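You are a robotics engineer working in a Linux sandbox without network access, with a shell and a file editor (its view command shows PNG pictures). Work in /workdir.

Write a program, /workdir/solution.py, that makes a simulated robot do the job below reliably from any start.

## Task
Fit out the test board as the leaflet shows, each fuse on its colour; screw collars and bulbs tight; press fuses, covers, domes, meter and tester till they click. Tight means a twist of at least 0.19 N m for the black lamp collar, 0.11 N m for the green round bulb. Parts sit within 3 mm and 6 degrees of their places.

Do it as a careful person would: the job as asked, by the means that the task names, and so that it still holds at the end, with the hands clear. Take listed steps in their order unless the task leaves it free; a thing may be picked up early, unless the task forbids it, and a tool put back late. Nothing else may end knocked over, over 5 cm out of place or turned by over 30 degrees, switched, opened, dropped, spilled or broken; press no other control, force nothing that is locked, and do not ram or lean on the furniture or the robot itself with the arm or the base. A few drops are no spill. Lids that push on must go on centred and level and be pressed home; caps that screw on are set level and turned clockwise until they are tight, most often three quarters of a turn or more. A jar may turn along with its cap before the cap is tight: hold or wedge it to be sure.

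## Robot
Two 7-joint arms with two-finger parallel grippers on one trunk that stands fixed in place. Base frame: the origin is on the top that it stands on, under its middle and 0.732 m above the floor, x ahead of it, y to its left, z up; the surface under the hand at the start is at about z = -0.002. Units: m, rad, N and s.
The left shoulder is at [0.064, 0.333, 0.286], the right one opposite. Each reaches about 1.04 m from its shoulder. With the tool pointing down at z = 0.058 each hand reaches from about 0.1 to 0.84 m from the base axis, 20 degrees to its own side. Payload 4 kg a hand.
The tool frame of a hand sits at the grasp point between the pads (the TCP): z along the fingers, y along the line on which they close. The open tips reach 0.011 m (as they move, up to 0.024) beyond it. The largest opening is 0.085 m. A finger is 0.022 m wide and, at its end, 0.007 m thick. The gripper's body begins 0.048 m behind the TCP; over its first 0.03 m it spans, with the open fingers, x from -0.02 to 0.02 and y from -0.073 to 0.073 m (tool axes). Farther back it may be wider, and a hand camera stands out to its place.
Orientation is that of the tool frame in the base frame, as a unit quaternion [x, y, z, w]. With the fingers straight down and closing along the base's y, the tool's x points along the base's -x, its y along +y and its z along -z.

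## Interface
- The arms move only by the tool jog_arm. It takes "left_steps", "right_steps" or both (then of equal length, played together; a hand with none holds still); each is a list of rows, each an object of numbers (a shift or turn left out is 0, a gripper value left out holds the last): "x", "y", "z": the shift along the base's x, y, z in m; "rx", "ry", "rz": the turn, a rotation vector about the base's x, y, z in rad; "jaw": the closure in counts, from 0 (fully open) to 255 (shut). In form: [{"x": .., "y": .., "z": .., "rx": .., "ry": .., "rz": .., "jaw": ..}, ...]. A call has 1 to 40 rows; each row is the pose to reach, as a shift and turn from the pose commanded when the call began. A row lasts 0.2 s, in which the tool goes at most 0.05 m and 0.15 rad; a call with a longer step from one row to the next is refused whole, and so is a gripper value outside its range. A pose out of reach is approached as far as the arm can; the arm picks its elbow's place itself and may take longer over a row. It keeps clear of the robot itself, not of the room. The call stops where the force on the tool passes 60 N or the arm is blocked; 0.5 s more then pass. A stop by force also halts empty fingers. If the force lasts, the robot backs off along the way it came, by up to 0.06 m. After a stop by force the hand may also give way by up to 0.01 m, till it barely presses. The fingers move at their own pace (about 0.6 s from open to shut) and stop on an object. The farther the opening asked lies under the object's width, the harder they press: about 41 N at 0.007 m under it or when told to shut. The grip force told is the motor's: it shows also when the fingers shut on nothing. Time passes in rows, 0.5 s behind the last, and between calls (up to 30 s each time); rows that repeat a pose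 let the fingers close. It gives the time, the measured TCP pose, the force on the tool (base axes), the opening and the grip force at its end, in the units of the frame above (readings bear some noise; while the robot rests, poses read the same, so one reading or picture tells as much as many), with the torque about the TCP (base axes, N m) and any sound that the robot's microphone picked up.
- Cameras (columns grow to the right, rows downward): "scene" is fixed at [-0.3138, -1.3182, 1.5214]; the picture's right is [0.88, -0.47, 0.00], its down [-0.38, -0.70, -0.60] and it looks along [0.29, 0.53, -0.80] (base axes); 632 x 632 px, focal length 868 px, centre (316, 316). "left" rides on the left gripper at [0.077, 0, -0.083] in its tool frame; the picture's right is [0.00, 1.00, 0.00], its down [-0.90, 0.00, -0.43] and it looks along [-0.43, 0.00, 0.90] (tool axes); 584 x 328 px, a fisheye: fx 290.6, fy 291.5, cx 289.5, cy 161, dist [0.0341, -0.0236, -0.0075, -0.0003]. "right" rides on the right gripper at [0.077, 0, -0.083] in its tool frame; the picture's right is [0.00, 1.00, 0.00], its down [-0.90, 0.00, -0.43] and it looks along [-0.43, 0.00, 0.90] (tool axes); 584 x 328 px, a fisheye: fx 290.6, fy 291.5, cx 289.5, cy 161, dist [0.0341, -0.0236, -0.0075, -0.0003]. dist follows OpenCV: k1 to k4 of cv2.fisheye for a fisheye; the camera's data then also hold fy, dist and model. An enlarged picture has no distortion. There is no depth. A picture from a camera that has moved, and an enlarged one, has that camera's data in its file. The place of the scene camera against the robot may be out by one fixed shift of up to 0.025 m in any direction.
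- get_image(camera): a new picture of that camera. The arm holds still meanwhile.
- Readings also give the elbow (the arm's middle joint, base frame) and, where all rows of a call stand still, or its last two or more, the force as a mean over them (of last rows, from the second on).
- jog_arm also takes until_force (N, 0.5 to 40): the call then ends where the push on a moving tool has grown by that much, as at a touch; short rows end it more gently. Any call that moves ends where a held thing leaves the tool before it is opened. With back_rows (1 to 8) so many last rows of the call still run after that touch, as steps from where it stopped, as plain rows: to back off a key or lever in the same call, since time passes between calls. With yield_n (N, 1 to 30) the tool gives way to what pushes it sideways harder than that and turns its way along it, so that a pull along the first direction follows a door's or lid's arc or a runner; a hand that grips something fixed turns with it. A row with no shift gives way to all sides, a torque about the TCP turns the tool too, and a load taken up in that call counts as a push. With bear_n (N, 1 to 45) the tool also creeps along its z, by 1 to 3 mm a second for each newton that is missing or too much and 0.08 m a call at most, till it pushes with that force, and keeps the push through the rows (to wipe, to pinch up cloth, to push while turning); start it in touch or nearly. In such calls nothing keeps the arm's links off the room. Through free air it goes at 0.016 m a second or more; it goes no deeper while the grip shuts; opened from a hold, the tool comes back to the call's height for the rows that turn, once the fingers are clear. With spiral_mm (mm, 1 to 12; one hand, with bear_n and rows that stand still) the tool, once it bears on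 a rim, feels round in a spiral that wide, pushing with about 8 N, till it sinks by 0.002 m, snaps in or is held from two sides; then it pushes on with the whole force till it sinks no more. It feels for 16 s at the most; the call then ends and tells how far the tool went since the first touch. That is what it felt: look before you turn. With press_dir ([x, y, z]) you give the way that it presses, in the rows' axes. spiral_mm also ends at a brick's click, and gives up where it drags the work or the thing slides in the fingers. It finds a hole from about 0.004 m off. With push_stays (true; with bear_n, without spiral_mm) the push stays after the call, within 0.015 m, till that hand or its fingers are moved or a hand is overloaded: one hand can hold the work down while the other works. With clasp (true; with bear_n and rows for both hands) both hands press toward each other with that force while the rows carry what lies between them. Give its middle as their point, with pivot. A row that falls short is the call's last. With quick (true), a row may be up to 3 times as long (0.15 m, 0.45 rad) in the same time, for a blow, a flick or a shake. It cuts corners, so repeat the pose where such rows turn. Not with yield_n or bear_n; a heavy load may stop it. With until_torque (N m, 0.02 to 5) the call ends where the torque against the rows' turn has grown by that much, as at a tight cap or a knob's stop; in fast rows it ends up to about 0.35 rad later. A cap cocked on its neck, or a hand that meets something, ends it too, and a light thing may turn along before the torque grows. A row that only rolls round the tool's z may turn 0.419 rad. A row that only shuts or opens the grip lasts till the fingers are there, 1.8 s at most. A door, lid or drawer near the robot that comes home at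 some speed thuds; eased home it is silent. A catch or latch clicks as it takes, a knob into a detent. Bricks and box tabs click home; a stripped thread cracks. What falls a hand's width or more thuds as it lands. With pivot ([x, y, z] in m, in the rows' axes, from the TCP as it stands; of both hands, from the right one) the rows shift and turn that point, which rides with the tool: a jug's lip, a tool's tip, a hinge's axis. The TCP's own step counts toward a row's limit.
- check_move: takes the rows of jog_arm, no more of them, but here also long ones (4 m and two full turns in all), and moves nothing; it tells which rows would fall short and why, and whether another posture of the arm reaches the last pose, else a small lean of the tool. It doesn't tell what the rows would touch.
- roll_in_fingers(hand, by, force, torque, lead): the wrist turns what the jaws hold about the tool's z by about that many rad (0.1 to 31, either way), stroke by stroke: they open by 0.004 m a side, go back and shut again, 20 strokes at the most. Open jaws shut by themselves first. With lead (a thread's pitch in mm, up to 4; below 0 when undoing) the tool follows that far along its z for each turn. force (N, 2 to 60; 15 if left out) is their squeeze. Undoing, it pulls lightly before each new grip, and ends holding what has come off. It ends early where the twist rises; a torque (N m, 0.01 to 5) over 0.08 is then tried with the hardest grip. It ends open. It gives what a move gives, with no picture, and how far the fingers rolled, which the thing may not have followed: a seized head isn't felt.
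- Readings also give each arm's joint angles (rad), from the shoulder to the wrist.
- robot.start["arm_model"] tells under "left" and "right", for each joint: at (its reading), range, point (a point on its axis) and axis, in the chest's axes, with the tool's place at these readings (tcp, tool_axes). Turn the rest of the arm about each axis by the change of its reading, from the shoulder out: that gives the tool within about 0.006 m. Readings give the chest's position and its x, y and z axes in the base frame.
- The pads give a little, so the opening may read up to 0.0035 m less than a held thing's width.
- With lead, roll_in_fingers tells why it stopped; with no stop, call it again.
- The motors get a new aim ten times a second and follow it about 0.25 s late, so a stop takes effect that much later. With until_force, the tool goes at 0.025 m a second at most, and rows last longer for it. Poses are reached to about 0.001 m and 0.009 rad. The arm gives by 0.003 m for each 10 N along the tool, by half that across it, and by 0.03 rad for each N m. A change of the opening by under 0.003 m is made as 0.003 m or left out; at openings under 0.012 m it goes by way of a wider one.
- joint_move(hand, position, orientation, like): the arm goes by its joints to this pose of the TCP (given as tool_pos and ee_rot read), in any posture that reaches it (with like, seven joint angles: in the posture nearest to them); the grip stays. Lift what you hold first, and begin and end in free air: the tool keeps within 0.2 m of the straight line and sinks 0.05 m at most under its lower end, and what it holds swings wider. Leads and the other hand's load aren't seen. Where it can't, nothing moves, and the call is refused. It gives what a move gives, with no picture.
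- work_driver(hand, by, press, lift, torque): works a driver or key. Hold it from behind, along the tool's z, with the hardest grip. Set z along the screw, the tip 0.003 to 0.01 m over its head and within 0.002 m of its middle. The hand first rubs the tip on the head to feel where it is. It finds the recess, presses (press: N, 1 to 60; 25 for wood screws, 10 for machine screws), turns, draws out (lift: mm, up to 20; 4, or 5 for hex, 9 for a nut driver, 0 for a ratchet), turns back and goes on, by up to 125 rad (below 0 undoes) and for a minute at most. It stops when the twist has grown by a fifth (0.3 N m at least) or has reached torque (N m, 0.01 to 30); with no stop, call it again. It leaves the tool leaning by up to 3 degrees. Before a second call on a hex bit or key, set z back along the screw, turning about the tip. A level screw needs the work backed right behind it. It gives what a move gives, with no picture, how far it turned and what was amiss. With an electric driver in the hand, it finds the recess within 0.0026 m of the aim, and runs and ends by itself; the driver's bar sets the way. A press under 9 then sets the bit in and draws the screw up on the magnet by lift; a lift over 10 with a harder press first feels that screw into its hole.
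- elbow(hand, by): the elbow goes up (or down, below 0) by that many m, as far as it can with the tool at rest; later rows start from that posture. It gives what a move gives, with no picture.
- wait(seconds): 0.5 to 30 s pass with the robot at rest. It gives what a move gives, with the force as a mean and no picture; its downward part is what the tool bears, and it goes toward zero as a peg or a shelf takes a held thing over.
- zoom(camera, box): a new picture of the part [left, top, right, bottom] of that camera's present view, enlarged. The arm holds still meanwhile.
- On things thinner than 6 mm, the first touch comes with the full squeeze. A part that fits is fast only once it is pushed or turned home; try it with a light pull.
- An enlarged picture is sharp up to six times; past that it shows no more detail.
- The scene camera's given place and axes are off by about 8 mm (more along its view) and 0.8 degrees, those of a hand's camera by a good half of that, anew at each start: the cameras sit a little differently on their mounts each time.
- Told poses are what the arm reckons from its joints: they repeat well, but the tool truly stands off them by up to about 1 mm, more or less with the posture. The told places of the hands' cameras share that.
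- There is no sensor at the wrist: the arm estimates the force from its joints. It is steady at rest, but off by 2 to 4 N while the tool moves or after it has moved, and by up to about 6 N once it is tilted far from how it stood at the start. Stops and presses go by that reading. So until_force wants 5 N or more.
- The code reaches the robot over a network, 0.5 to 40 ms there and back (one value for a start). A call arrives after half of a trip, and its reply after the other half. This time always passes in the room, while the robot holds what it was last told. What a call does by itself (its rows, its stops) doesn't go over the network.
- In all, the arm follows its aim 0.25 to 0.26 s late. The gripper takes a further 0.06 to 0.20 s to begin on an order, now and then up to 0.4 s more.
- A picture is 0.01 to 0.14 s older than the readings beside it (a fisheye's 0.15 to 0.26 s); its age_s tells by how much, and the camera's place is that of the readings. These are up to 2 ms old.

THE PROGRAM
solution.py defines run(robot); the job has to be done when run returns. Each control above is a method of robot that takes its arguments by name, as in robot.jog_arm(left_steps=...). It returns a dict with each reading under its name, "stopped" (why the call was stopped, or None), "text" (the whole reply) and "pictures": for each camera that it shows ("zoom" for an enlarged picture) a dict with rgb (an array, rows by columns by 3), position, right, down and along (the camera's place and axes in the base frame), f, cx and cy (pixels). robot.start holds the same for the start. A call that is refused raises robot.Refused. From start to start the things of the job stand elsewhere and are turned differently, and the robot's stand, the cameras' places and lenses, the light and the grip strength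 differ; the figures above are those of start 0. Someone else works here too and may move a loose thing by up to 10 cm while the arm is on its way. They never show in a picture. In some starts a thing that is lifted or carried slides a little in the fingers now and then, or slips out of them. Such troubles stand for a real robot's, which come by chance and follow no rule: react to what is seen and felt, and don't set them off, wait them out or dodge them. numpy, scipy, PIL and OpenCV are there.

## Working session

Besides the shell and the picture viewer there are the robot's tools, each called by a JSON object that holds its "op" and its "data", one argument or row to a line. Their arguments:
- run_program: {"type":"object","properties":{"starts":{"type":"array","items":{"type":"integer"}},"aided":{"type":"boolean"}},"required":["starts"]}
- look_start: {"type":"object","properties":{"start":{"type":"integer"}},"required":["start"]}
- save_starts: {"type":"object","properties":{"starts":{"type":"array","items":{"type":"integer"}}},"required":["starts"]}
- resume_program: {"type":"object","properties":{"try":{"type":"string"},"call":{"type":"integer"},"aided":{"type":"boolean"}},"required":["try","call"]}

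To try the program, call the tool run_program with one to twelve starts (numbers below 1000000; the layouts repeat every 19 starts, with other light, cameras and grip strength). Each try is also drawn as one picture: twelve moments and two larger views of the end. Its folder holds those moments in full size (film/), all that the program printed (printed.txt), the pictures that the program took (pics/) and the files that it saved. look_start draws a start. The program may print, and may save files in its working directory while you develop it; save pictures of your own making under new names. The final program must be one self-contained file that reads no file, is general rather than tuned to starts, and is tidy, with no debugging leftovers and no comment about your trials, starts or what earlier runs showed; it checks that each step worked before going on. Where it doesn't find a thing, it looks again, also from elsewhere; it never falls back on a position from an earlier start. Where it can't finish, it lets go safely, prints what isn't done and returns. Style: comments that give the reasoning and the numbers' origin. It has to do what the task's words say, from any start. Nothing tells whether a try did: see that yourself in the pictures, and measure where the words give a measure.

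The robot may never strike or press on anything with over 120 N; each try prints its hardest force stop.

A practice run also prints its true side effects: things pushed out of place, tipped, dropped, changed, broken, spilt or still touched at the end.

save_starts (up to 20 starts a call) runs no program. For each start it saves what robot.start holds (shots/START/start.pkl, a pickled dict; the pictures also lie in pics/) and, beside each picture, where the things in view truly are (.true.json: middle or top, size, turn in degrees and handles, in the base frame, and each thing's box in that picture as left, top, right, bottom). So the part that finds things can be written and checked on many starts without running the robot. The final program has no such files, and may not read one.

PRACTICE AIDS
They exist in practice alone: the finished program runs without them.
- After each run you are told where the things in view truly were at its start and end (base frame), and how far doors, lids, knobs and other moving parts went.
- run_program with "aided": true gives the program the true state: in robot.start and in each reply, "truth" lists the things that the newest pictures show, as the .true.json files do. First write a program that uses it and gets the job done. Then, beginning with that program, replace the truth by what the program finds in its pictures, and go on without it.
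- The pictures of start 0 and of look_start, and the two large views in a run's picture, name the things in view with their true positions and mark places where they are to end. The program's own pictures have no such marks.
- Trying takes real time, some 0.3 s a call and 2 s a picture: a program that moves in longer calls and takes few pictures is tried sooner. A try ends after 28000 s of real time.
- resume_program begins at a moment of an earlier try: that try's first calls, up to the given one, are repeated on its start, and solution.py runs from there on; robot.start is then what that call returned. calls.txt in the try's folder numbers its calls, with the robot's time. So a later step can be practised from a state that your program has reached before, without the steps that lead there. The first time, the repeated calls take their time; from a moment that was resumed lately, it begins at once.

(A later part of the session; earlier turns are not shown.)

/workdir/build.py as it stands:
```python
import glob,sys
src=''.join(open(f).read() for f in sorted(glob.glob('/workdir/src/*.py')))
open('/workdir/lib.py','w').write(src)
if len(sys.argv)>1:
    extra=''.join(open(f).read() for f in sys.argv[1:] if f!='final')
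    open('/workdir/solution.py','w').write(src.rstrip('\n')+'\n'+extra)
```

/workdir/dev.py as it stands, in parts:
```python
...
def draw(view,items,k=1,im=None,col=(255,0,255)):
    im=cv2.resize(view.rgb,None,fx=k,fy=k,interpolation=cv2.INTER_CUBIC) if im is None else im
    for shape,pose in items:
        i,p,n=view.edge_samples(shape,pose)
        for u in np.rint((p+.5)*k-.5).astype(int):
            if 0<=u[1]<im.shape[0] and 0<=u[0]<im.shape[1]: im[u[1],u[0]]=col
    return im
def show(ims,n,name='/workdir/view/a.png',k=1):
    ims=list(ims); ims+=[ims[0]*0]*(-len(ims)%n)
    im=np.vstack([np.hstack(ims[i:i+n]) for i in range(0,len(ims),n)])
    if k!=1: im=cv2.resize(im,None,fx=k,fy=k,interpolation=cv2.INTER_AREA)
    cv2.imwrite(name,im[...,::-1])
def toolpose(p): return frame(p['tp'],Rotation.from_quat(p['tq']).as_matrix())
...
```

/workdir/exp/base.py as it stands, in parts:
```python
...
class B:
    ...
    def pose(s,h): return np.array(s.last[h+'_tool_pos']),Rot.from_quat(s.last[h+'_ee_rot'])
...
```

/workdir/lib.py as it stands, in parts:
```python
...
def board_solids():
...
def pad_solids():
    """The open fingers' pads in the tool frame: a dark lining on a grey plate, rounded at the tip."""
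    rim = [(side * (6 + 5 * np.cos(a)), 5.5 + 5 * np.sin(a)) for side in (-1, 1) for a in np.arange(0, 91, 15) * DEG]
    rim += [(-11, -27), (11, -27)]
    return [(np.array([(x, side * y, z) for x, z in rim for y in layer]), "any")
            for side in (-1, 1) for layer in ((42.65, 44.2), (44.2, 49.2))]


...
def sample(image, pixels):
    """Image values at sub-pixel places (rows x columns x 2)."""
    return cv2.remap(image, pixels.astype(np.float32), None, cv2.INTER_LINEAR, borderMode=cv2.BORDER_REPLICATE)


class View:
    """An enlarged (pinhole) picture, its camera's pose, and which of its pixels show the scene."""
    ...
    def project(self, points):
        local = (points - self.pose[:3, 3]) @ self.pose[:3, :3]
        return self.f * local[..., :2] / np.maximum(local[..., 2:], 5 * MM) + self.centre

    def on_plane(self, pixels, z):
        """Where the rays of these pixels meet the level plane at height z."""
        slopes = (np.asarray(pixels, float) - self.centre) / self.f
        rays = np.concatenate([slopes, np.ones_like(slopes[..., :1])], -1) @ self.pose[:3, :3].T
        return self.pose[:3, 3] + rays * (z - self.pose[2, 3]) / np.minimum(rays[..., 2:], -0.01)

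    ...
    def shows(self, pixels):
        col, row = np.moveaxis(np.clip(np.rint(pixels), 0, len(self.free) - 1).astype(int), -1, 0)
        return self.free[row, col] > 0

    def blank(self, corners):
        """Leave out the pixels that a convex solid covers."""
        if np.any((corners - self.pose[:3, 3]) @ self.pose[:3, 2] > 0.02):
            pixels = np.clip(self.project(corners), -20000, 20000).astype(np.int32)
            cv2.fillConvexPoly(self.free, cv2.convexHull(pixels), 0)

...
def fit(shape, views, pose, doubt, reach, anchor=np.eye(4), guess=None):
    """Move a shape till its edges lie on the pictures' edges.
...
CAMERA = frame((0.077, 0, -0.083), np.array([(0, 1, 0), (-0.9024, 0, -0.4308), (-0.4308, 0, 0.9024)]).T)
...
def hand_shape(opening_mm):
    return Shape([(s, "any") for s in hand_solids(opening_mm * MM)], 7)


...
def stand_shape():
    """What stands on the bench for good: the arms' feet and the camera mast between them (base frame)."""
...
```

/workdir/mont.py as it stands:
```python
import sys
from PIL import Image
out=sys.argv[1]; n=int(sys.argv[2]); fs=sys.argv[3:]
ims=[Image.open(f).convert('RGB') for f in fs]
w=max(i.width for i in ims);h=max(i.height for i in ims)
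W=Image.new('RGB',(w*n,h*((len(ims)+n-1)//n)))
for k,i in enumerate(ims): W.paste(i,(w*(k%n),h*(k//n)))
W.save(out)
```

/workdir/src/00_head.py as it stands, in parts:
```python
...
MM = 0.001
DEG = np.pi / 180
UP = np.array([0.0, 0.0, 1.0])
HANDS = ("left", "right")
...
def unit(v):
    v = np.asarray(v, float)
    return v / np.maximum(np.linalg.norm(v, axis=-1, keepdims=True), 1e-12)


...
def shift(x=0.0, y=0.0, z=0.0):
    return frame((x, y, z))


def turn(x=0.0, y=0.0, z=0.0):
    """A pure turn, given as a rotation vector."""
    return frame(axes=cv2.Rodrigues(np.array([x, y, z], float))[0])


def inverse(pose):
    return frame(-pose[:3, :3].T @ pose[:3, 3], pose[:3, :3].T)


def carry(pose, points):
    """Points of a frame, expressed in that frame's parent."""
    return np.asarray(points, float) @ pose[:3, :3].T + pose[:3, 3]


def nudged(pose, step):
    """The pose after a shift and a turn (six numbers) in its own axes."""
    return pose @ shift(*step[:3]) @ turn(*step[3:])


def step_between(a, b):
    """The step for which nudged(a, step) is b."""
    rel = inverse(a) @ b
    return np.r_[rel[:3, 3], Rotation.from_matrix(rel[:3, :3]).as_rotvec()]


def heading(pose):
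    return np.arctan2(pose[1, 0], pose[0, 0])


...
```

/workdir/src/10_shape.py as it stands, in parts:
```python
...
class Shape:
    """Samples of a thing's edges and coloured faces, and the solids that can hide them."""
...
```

```bash
cd /workdir && cat exp/dump.py exp/he.py; for s in 95 98 103; do ls runs/007_start$s/pics; done; for s in 96 97 99 100 101 102 104 105 106; do cat runs/007_start$s/log.txt; done; ls runs/007_start95
```

```text
import sys,pickle,numpy as np
from PIL import Image,ImageDraw
S=pickle.load(open(sys.argv[1]+'/shots.pkl','rb')); n=int(sys.argv[2]); ids=eval(sys.argv[3])
ims=[]
for i in ids:
    im=Image.fromarray(S[i]['rgb']); ImageDraw.Draw(im).text((3,3),f"{i} {S[i]['tag']}",fill=(255,0,255)); ims.append(im)
w=max(i.width for i in ims);h=max(i.height for i in ims)
W=Image.new('RGB',(w*n,h*((len(ims)+n-1)//n)))
for k,i in enumerate(ims): W.paste(i,(w*(k%n),h*(k//n)))
if len(sys.argv)>4: W=W.resize((int(W.width*float(sys.argv[4])),int(W.height*float(sys.argv[4]))),Image.LANCZOS)
W.save('/workdir/view/a.png')
import sys; sys.path.insert(0,'/workdir')
from dev import *
S=pickle.load(open('runs/006_start4/shots.pkl','rb')); C=pickle.load(open('exp/incam4.pkl','rb'))
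def jac(h,q):
    th=np.array(q)*{'left':np.array([-1,1,1,1,1,1,1]),'right':np.array([1,1,-1,1,-1,1,-1])}[h]
    T=shift(.06,.33 if h=='left' else -.33,.286)
    for a,d,t in zip('zyzyzyz',(0,.4208,0,.3144,0,.3095,0),th): T=T@turn(**{a:t})@shift(z=d)
    return T
out={}
for h,ks in (('right',range(10)),('left',range(10,17))):
  T=[View(S[3*k]).told for k in ks]; P0=T[0]@C[ks[0]]
  for js in (1e-6,.002):
    def res(x):
        P=nudged(P0,x[6:12]); r=[]
        for t,k in zip(T,ks):
            D=jac(h,S[3*k]['q']+x[12:])@inverse(jac(h,S[3*k]['q']))
            r.append(step_between(P,nudged(D@t,x[:6])@C[k])/np.r_[[.0003]*3,[.001]*3])
        return np.r_[np.ravel(r),x[12:]/js,x[:6]/np.r_[[.005]*3,[.01]*3]]
    x=least_squares(res,np.zeros(19),x_scale=.001).x; P=nudged(P0,x[6:12])
    print(h,'mount',x[:6]*1e3,'board',P[:3,3]*1e3,Rotation.from_matrix(P[:3,:3]).as_euler('xyz',degrees=True),'joints',x[12:]*1e3)
    r=res(x)[:-13].reshape(-1,6)*np.r_[[.3]*3,[1]*3]; print(r.std(0),abs(r).max(0))
    if js<1e-5: out[h]=nudged(np.eye(4),x[:6])
pickle.dump(out,open('exp/mount4.pkl','wb'))
000_left.json
000_left.png
000_right.json
000_right.png
000_scene.json
000_scene.png
005_zoom.json
005_zoom.png
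006_zoom.json
006_zoom.png
000_left.json
000_left.png
000_right.json
000_right.png
000_scene.json
000_scene.png
005_zoom.json
005_zoom.png
006_zoom.json
006_zoom.png
000_left.json
000_left.png
000_right.json
000_right.png
000_scene.json
000_scene.png
005_zoom.json
005_zoom.png
006_zoom.json
006_zoom.png
[0.84, 0] [0.366 0.07  0.007] -10.3
[0.87, 0.24] [ 0.351 -0.061 -0.009] -1.6
[0.85, 0] [ 0.337 -0.14  -0.011] 14.0
[0.87, 0] [ 0.344  0.058 -0.003] -13.1
[0.82, 0] [ 0.369 -0.208 -0.002] 9.0
[0.83, 0] [ 0.328 -0.102 -0.012] 5.2
[0.87, 0] [ 0.341 -0.074  0.007] -3.3
[0, 0.84] [ 0.238 -0.463 -0.011] -8.7
noik left [ 0.23789315 -0.46253337 -0.01087475]
noik left [ 0.23789315 -0.46253337 -0.01087475]
[0.84, 0] [ 0.349 -0.13  -0.003] 0.2
calls.txt
film
film.png
log.txt
pics
printed.txt
solution.py
```

View /workdir/start0/pics/000_scene.png

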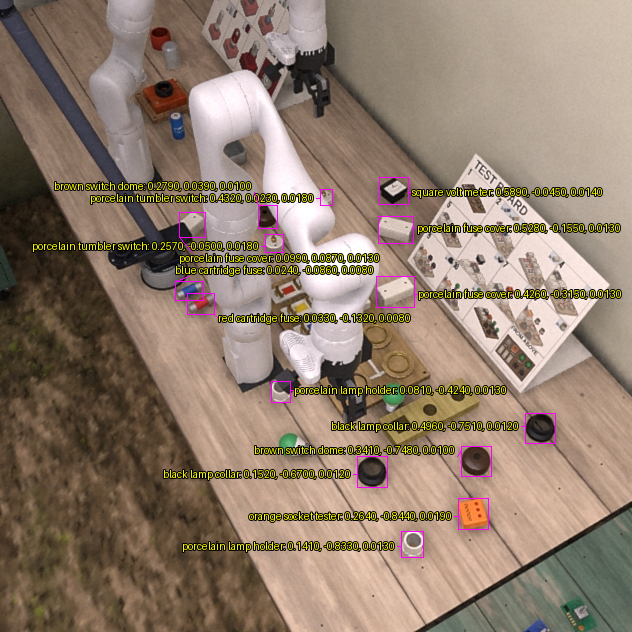

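```bash
cd /workdir && python3 mont.py view/a.png 3 runs/007_start{95,98,103}/pics/005_zoom.png runs/007_start{95,98,103}/pics/006_zoom.png
```

```text
(no output)
```

View /workdir/view/a.png

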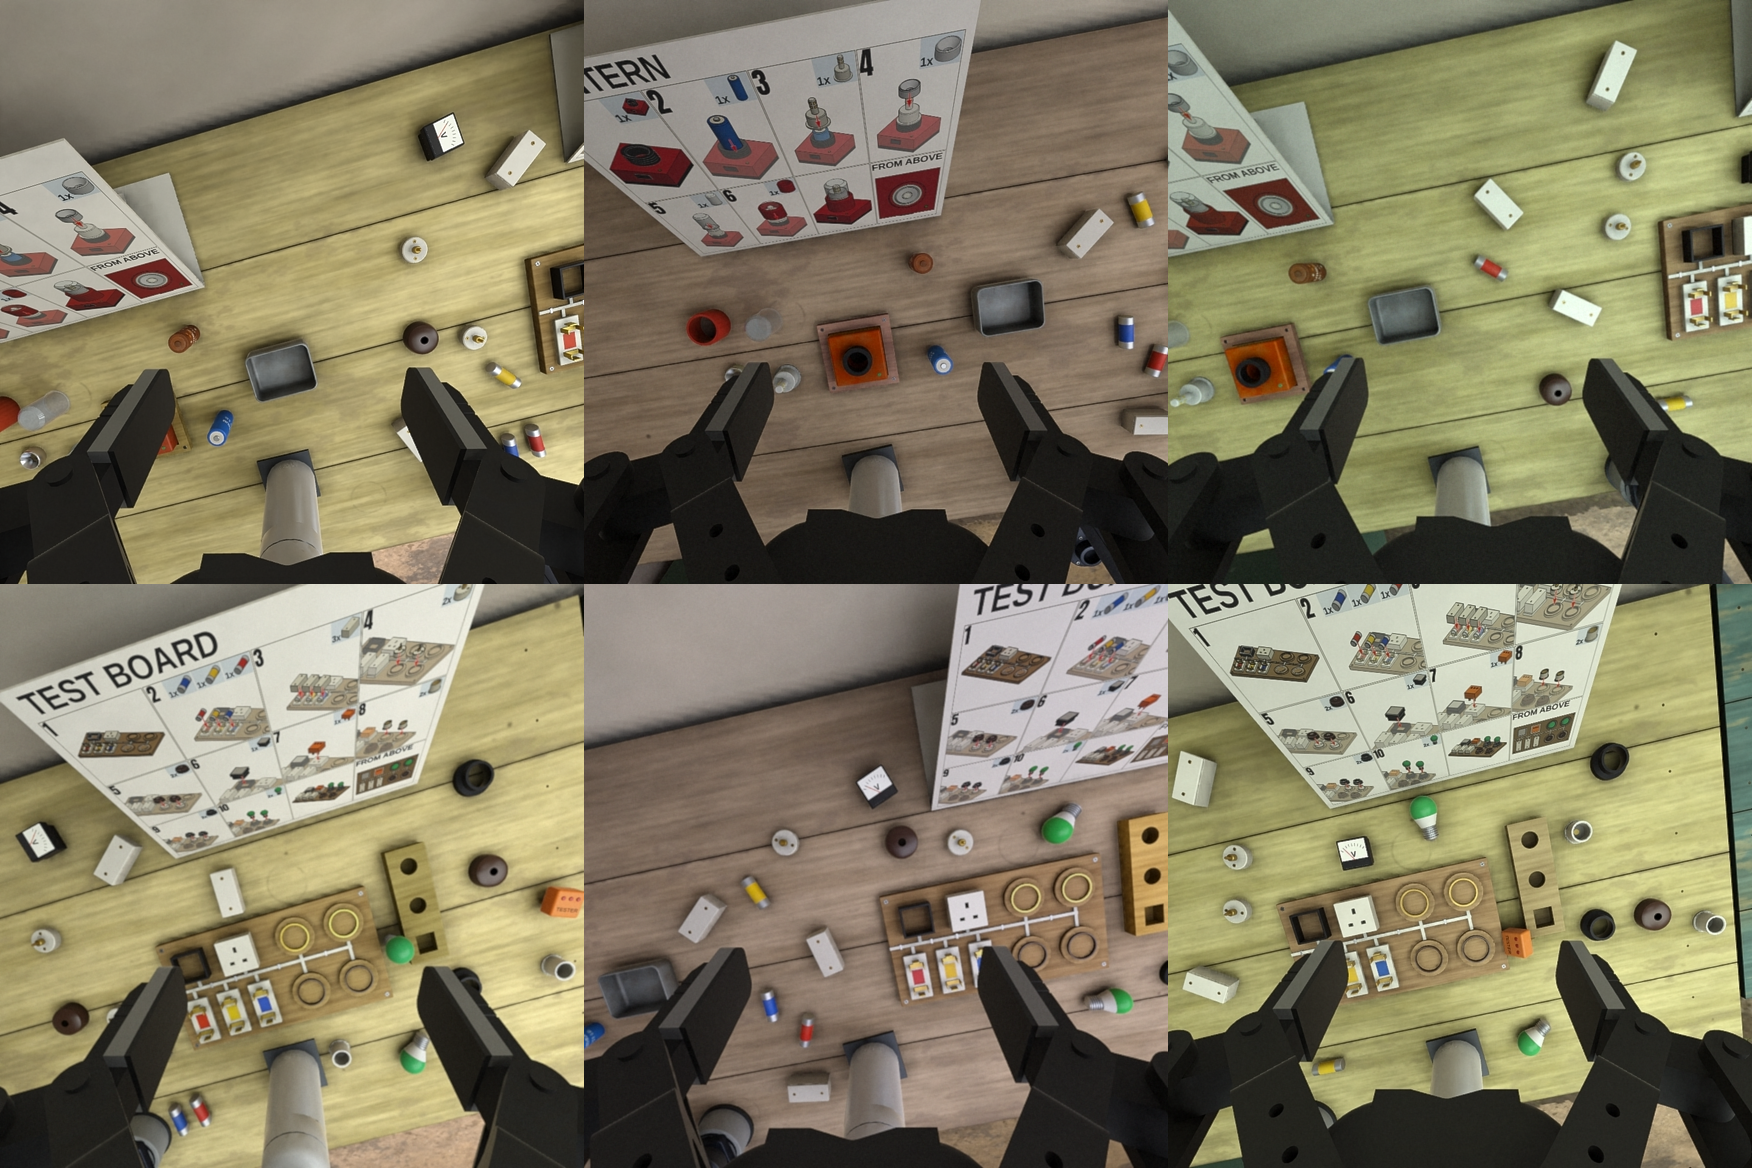

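```bash
cd /workdir && cat > exp/mosaic.py <<'E'
import sys; sys.path.insert(0,'/workdir')
from dev import *
import re
ims=[]
for s in eval(sys.argv[1]):
    d=f'runs/007_start{s}'; S=pickle.load(open(d+'/shots.pkl','rb'))
    l=open(d+'/log.txt').readline(); n=[float(x) for x in re.findall(r'-?\d+\.?\d*',l)][2:]
    xs=np.arange(.95,-.25,-.0032); ys=np.arange(.95,-.85,-.0032)+n[1]
    G=np.stack(np.broadcast_arrays(xs[:,None],ys[None],n[2]),2)
    out=np.zeros(G.shape,np.uint8); best=np.full(G.shape[:2],9.)
    for p in S:
        v=View(p)
        if v.pose[2,3]<.45: continue
        for c in hand_shape(85).corners[6:]+hand_shape(85).corners[:1]: v.blank(carry(v.pose@inverse(CAMERA),c))
        px=v.project(G); ok=v.shows(px); dd=np.linalg.norm(G-v.pose[:3,3],axis=2); m=ok&(dd<best)
        out[m]=sample(cv2.GaussianBlur(v.rgb,(0,0),.8),px)[m]; best[m]=dd[m]
    for x in np.arange(0,1,.2): cv2.putText(out,'%.1f'%x,(0,int((.95-x)/.0032)+4),0,.4,(0,255,255))
    cv2.putText(out,str(s),(40,14),0,.5,(255,0,255)); ims.append(out)
show(ims,3)
E
python3 exp/mosaic.py "[96,97,99,100,101,102,104,105,106]"
```

```text
(no output)
```

View /workdir/view/a.png

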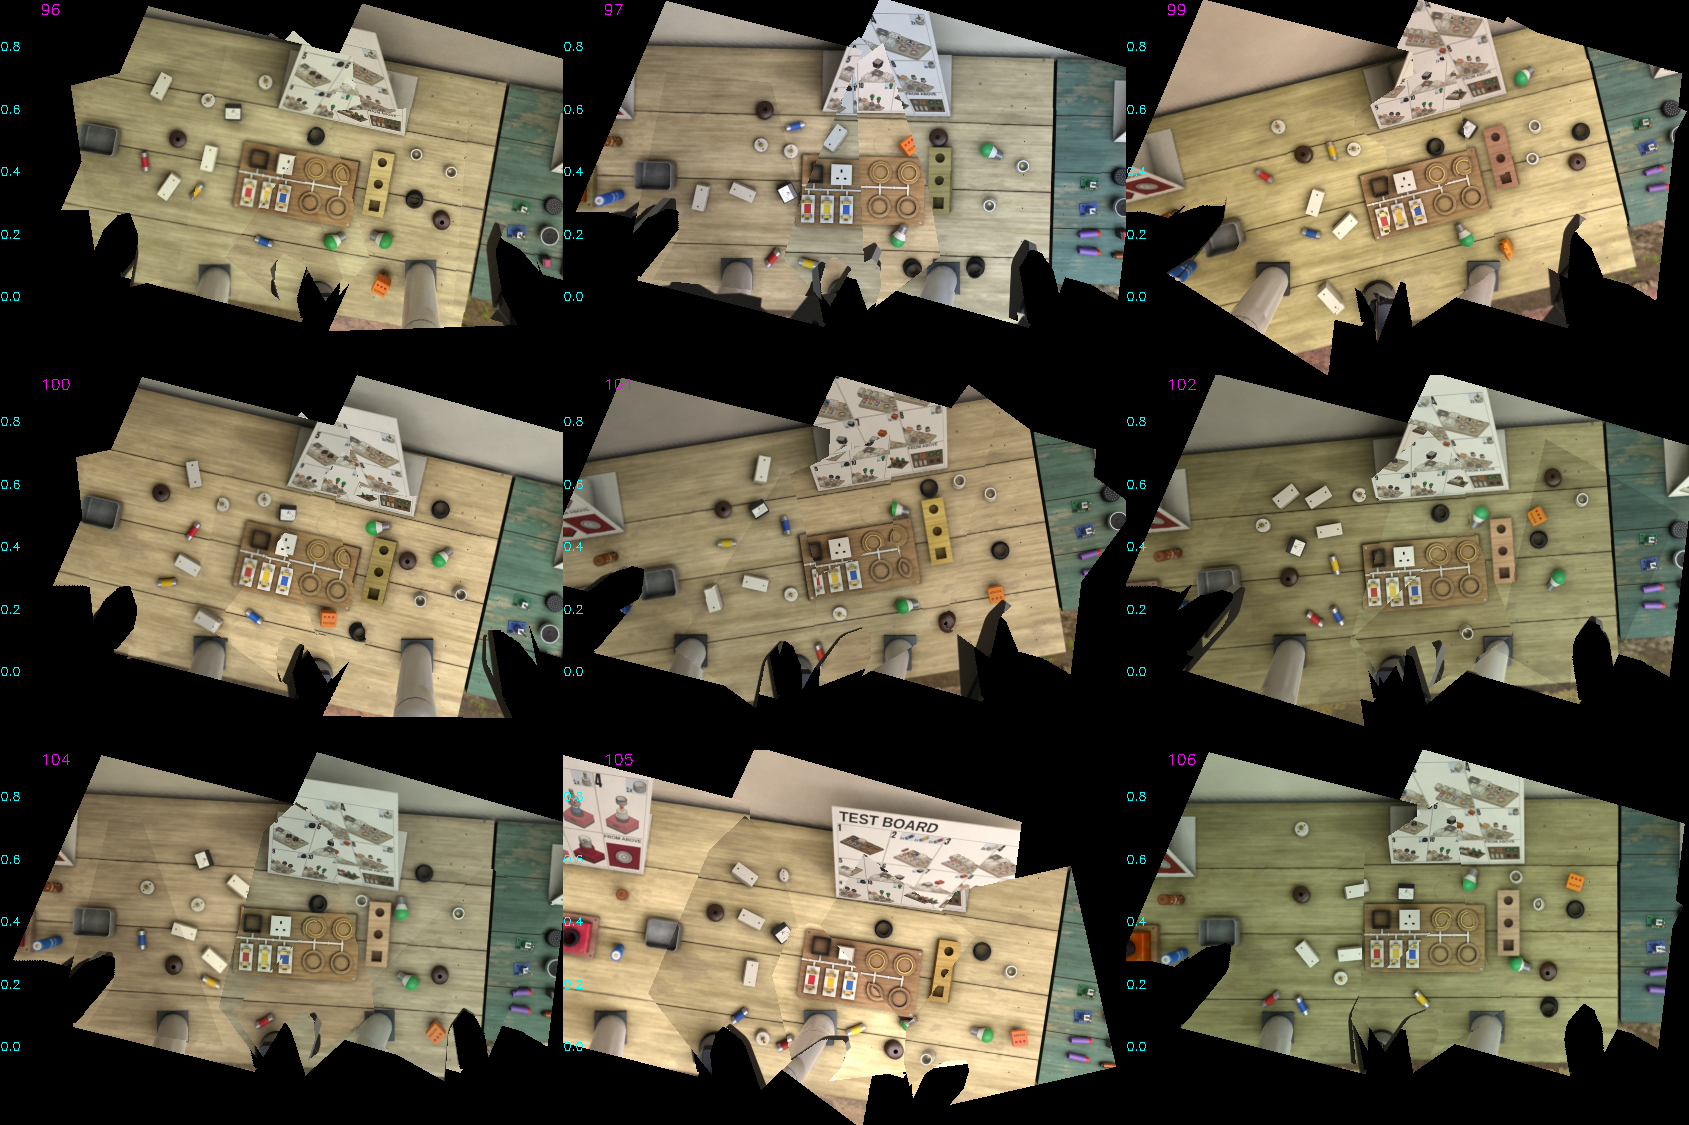

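```bash
cd /workdir && cat > exp/calsurvey.py <<'E'
import sys; sys.path.insert(0,'/workdir')
from dev import *
import re
BOARD=Shape(board_solids(),3); PADS=Shape(pad_solids(),1)
out={}
for s in [96,97,99,100,101,102,104,105,106]:
    d=f'runs/007_start{s}'; S=pickle.load(open(d+'/shots.pkl','rb'))
    l=open(d+'/log.txt').readline(); n=[float(x) for x in re.findall(r'-?\d+\.?\d*',l)][2:]
    P0=shift(*n[:3])@turn(z=n[3]*DEG); out[s]={}
    for h in HANDS:
        V=[];C=[];sup=[]
        for p in S:
            if p['hand']!=h or p['tag']!='board': continue
            v=View(p)
            if not V:
                T=toolpose(p); Tp,sp=fit(PADS,[v],T,[.006]*3+[.005]*3,.006,CAMERA); Tp,sp=fit(PADS,[v],Tp,[.006]*3+[.005]*3,.002,CAMERA,T)
            for c in hand_shape(85).corners[6:]+hand_shape(85).corners[:1]: v.blank(carry(Tp,c))
            P,su=fit(BOARD,[v],P0,[.01]*3+[.02]*3,.012); P,su=fit(BOARD,[v],P,[.01]*3+[.02]*3,.002)
            V.append(v.told); C.append(inverse(v.told)@P); sup.append(round(su,2))
        if not V: continue
        def res(x,wp):
            P=nudged(P0,x[6:12])
            r=[step_between(P,nudged(t,x[:6])@c)/np.r_[.0004,.0004,.0008,.003,.003,.001] for t,c in zip(V,C)]
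            return np.r_[np.ravel(r),x[9:11]/.001,x[:6]/np.r_[[.005]*3,[.01]*3],wp*step_between(T,nudged(V[0],x[:6])@inverse(V[0])@Tp)[:3]/.0002]
        x0=least_squares(res,np.zeros(12),x_scale=.001,args=(0,)).x
        x=least_squares(res,np.zeros(12),x_scale=.001,args=(1,)).x; P=nudged(P0,x[6:])
        print(s,h[0],sup,'pad %.2f'%sp,'mount',x[:6]*1e3,'nopad-pad',(x0-x)[:3]*1e3,'board',P[:3,3]*1e3,'%.2f'%(heading(P)/DEG),'res %.1f'%abs(res(x,1)).max())
        out[s][h]=nudged(np.eye(4),x[:6]); out[s]['board']=P
pickle.dump(out,open('exp/cal7.pkl','wb'))
E
time python3 exp/calsurvey.py
```

```text
96 l [0.82, 0.78, 0.83] pad 0.30 mount [-4.52 -6.12 -4.95 -5.87 12.18 -3.33] nopad-pad [ 4.12  4.02 11.07] board [368.74  68.61  11.46] -10.00 res 10.5
96 r [0.9, 0.87, 0.86] pad 0.90 mount [ 6.91  1.57 -3.41  3.36  3.46  3.26] nopad-pad [ 0.07 -1.77  2.7 ] board [371.59  67.6    0.63] -10.46 res 1.7
97 l [0.87, 0.8, 0.83] pad 0.41 mount [ -5.51  -4.43   3.25 -24.18  21.38 -26.4 ] nopad-pad [13.36 10.48 -6.75] board [337.88 -64.83 -11.27] 0.23 res 10.6
97 r [0.91, 0.4, 0.86] pad 0.26 mount [ -1.23   2.21  -4.45  -5.72  15.9  -32.23] nopad-pad [  2.4  -10.97  13.84] board [340.2  -63.     2.72] 0.43 res 12.1
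99 l [0.87, 0.82, 0.83] pad 0.96 mount [-0.56  1.15 -0.58  4.46  6.73  0.72] nopad-pad [ 0.24 -0.07  0.49] board [ 337.33 -146.04   -6.4 ] 14.08 res 1.0
99 r [0.84, 0.76, 0.82] pad 0.85 mount [  4.52  -2.04 -16.34  -7.36  -1.88 -12.48] nopad-pad [-1.65 -1.45  3.89] board [ 336.32 -143.9    -6.96] 14.20 res 3.3
100 l [0.85, 0.8, 0.84] pad 0.87 mount [ 5.26 -1.26  2.54 -1.55 -2.08 -1.83] nopad-pad [-0.29  0.32  0.13] board [344.43  53.73  -5.78] -13.01 res 1.4
100 r [0.9, 0.86, 0.85] pad 0.89 mount [ 3.26 -1.14  1.02  6.31  3.69 -4.3 ] nopad-pad [ 0.2  -0.94  0.98] board [344.53  53.35  -5.47] -12.73 res 1.2
101 l [0.83, 0.78, 0.81] pad 0.92 mount [ 4.23  0.42  3.24 -7.71 -1.54 -3.06] nopad-pad [-0.33  0.05  0.91] board [ 364.99 -211.11   -4.  ] 9.20 res 1.0
101 r [0.87, 0.81, 0.83] pad 0.14 mount [ -6.82  -2.83  -3.62  -1.59  36.27 -58.62] nopad-pad [17.11 -0.21  6.88] board [ 365.26 -211.9     1.86] 13.12 res 10.4
102 l [0.89, 0.81, 0.79] pad 0.88 mount [-2.53  5.86 -3.22 -4.72 -3.33  8.01] nopad-pad [-0.29 -0.43  0.93] board [318.14 -95.72  -8.35] 4.69 res 1.2
102 r [0.88, 0.8, 0.8] pad 0.86 mount [ -3.19   1.42  -8.86 -10.72   3.49  -5.92] nopad-pad [-0.19 -1.86  2.11] board [318.82 -95.84  -8.08] 4.37 res 1.8
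104 l [0.88, 0.8, 0.83] pad 0.91 mount [ 1.58  5.43  5.04  1.86 -8.12  6.28] nopad-pad [-0.46 -0.23  1.42] board [333.16 -69.79  -0.1 ] -3.79 res 1.8
104 r [0.87, 0.84, 0.8] pad 0.90 mount [ 1.82  1.29  0.29 -4.69  1.94 -5.58] nopad-pad [-1.83 -0.83  0.48] board [333.71 -70.8    0.09] -3.82 res 1.8
105 l [0.83] pad 0.94 mount [ 4.53  4.76  0.15  0.   -2.01  0.06] nopad-pad [-4.53 -4.76 -0.15] board [ 241.51 -463.1    -5.55] -8.44 res 1.0
105 r [0.85, 0.8, 0.83] pad 0.41 mount [ 3.1   4.62  1.45 19.9  -6.54 13.34] nopad-pad [-7.8  -7.93 -4.16] board [ 242.46 -462.86  -12.68] -9.59 res 9.1
106 l [0.9, 0.81, 0.81] pad 0.92 mount [ 2.39 -1.17 -1.25  0.63 -1.   -4.4 ] nopad-pad [-0.42 -0.47  1.  ] board [ 351.77 -132.88   -3.11] 0.40 res 1.1
106 r [0.87, 0.79, 0.81] pad 0.88 mount [  1.96  -0.49   1.81  -5.96 -13.64   0.95] nopad-pad [-0.27 -1.35  1.59] board [ 352.95 -132.19   -3.19] 0.00 res 2.0
real	0m9.947s
user	0m10.159s
sys	0m0.067s
```

```bash
cd /workdir && python3 exp/dump.py runs/007_start106 3 "[0,1,2,3,4,7]"
```

```text
(no output)
```

View /workdir/view/a.png

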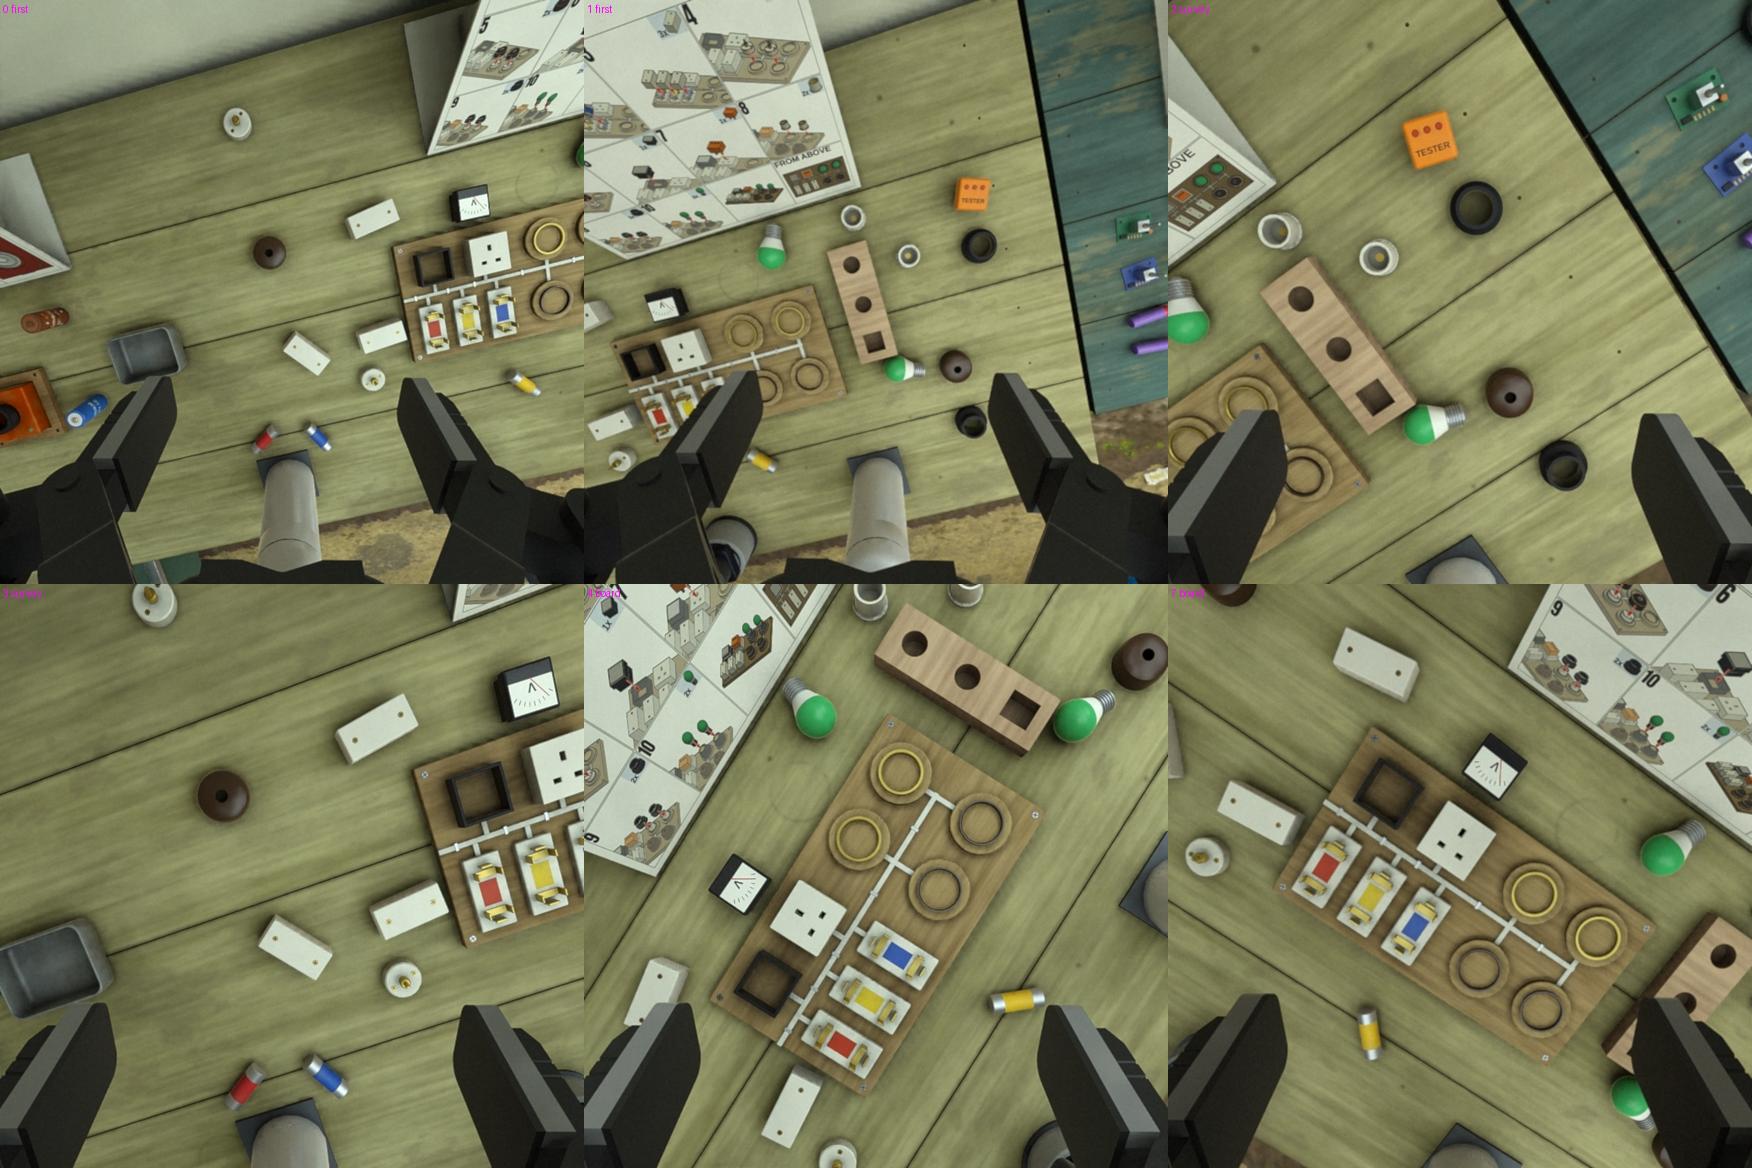

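```bash
cd /workdir && cat > exp/fix1.py <<'E'
import sys; sys.path.insert(0,'/workdir')
from dev import *
import json
cal=pickle.load(open('exp/cal7.pkl','rb'))[106]; S=pickle.load(open('runs/007_start106/shots.pkl','rb'))
V=[View(p,cal[p['hand']]) for p in S]; B=cal['board']; z=B[2,3]
def at(i,px,h=0): return carry(inverse(B),V[i].on_plane(px,z+h))*1e3
print('leaflet',at(0,[(428,153),(405,25)]),at(1,[(276,187),(38,258)]),at(2,[(108,182)]),at(7,[(340,82)]))
print('wall',at(0,[(0,128),(400,20)]),at(1,[(225,45),(390,0)]))
print('bin',at(0,[(107,343),(180,322),(189,365),(117,385)],.04))
print('lantern leaflet',at(0,[(70,268),(28,155)]),'small',at(0,[(68,317),(100,400),(62,430)]))
print('bench end',at(1,[(435,0),(508,412),(515,488)]),at(0,[(140,562),(440,500)]))
print('rack',at(4,[(322,20),(290,73),(476,115),(445,170)],.026))
print('plate',V[3].on_plane([(236,538),(313,514)],z+.008),V[2].on_plane([(238,577),(301,535)],z+.008))
p=json.load(open('runs/007_start95/pics/006_zoom.json')); print(p.keys())
p=p.get('camera',p); p['rgb']=cv2.imread('runs/007_start95/pics/006_zoom.png')[...,::-1]; print({k:v for k,v in p.items() if k!='rgb'})
E
python3 exp/fix1.py
```

```text
leaflet [[229.98 101.06  -0.33]
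 [418.61 105.    -0.49]] [[ 232.64 -314.26    0.19]
 [ 235.21  115.14   -0.35]] [[ 235.29 -314.42    0.19]] [[230.38 106.72  -0.33]]
wall [[431.49 762.86  -1.32]
 [427.01 111.2   -0.51]] [[ 452.36 -297.34   -0.02]
 [ 438.74 -551.89    0.31]]
bin [[ 57.15 689.41  39.09]
 [ 62.38 560.18  39.25]
 [-12.32 567.46  39.3 ]
 [-17.31 697.74  39.15]]
lantern leaflet [[194.26 732.8   -1.08]
 [382.72 734.4   -1.25]] small [[113.74 766.99  -1.05]
 [-48.9  765.21  -0.91]
 [-89.27 855.99  -0.99]]
bench end [[ 419.78 -615.7     0.4 ]
 [-265.4  -615.7     1.  ]
 [-427.12 -603.76    1.12]] [[-405.5   806.17   -0.65]
 [-408.32  183.75    0.12]]
rack [[ 145.22 -295.93   26.24]
 [ 143.66 -228.52   26.16]
 [ -52.43 -299.     26.42]
 [ -56.28 -230.34   26.34]]
plate [[0.12 0.38 0.  ]
 [0.12 0.28 0.  ]] [[ 0.12 -0.28  0.  ]
 [ 0.12 -0.38  0.  ]]
dict_keys(['position', 'right', 'down', 'along', 'f', 'cx', 'cy', 'age_s'])
{'position': [0.4719, -0.4454, 0.5423], 'right': [-0.2685, -0.9633, -0.0016], 'down': [-0.9497, 0.2644, 0.1683], 'along': [-0.1617, 0.0468, -0.9857], 'f': 313.2, 'cx': 290.8, 'cy': 311.6, 'age_s': 0.242}
```

```bash
cd /workdir && cat > exp/fix2.py <<'E'
import sys; sys.path.insert(0,'/workdir')
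from dev import *
import json
p=json.load(open('runs/007_start95/pics/006_zoom.json')); p['rgb']=cv2.imread('runs/007_start95/pics/006_zoom.png')[...,::-1]; v=View(p)
a,b=v.on_plane([(175,273),(413,206)],-.004); print(np.linalg.norm(a-b)); u=unit(a-b); n=np.cross(u,UP)
for z in np.arange(.24,.34,.01):
    t=v.on_plane([(0,107),(290,0)],z)-a; print('%.2f'%z,t@u*1e3,t@n*1e3)
ims=[]
cal=pickle.load(open('exp/cal7.pkl','rb')); ST=stand_shape()
for s in (99,100,102,104,106):
  for p in pickle.load(open(f'runs/007_start{s}/shots.pkl','rb')):
    v=View(p,cal[s][p['hand']])
    for c in hand_shape(85).corners[6:]+hand_shape(85).corners[:1]: v.blank(carry(toolpose(p),c))
    n=v.shows(v.project(np.vstack(ST.corners[:2]))).mean()
    if n>.5: ims.append((n,draw(v,[(Shape([(c/MM,'any') for c in ST.corners],3),np.eye(4))])))
ims.sort(key=lambda t:-t[0]); print(len(ims)); show([i for _,i in ims[:3]],3)
E
python3 exp/fix2.py
```

```text
0.4202518187005647
0.24 [  12.06 -256.31] [166.45 177.29]
0.25 [   5.02 -254.47] [160.02 170.5 ]
0.26 [  -2.01 -252.63] [153.59 163.72]
0.27 [  -9.05 -250.79] [147.16 156.93]
0.28 [ -16.09 -248.95] [140.73 150.14]
0.29 [ -23.12 -247.11] [134.31 143.35]
0.30 [ -30.16 -245.27] [127.88 136.56]
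0.31 [ -37.2  -243.43] [121.45 129.78]
0.32 [ -44.24 -241.59] [115.02 122.99]
0.33 [ -51.27 -239.75] [108.59 116.2 ]
0.34 [ -58.31 -237.91] [102.16 109.41]
0Traceback (most recent call last):
  File "/workdir/exp/fix2.py", line 16, in <module>
    ims.sort(key=lambda t:-t[0]); print(len(ims)); show([i for _,i in ims[:3]],3)
                                                   ~~~~^^^^^^^^^^^^^^^^^^^^^^^^^^
  File "/workdir/dev.py", line 13, in show
    ims=list(ims); ims+=[ims[0]*0]*(-len(ims)%n)
                         ~~~^^^
IndexError: list index out of range
```

View /workdir/view/a.png

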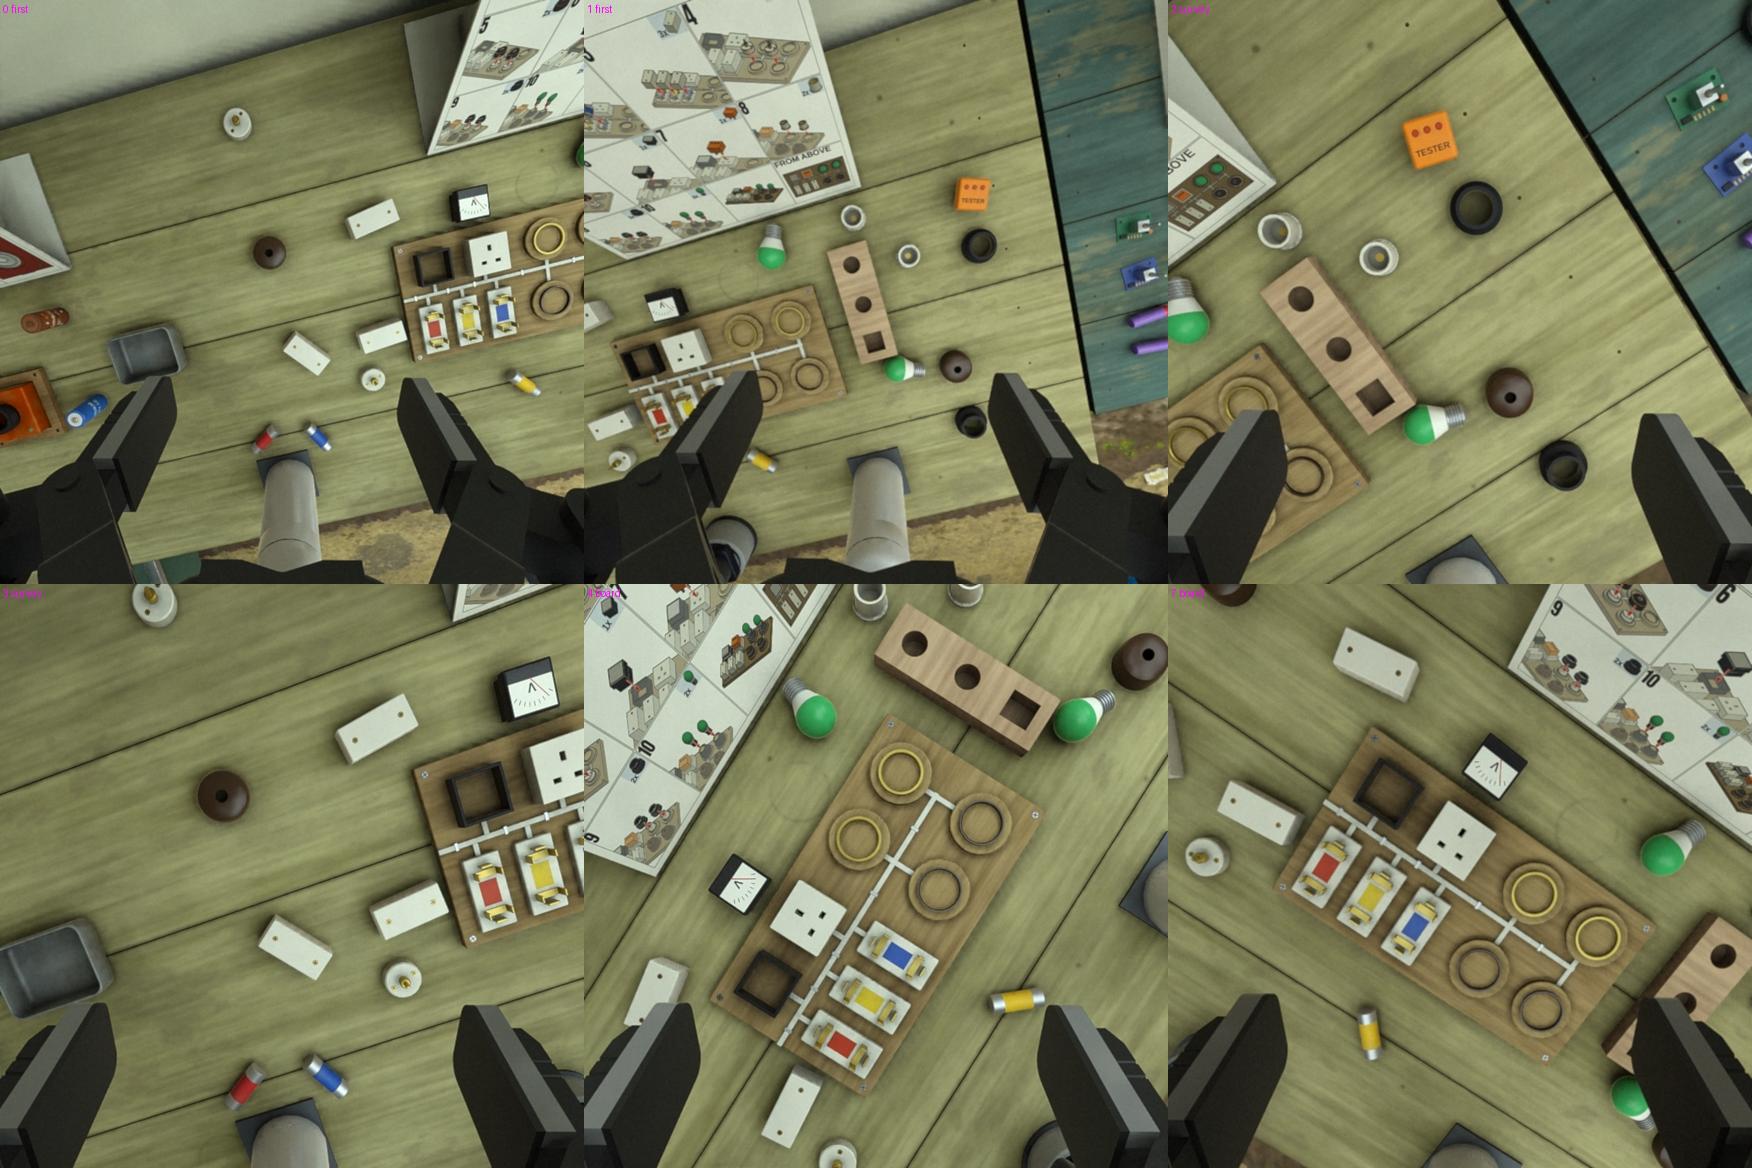

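```bash
cd /workdir && head -c 900 runs/007_start106/calls.txt; echo; cat runs/007_start106/printed.txt | head -20; ls runs/007_start106 runs/007_start106/film; du -sh runs; df -h /workdir | tail -1
```

```text
1 7.9 s joint_move
2 16.1 s joint_move
3 16.1 s zoom
4 16.2 s zoom
5 22.9 s joint_move
6 22.9 s zoom
7 23.9 s joint_move
8 24.0 s zoom
9 27.1 s joint_move
10 34.9 s joint_move
11 34.9 s zoom
12 40.2 s joint_move
13 40.2 s zoom
14 50.1 s joint_move
15 50.1 s zoom
16 57.5 s joint_move
17 62.6 s joint_move
18 62.6 s zoom
19 67.7 s joint_move
20 67.7 s zoom
21 77.1 s joint_move
22 77.1 s zoom

runs/007_start106:
calls.txt
film
film.png
log.txt
pics
printed.txt
shots.pkl
solution.py

runs/007_start106/film:
00_0s.png
01_8s.png
02_16s.png
03_23s.png
04_35s.png
05_40s.png
06_50s.png
07_58s.png
08_63s.png
09_68s.png
10_77s.png
11_77s.png
414M	runs
/dev/vda        252G  1.9G   80G   3% /
```

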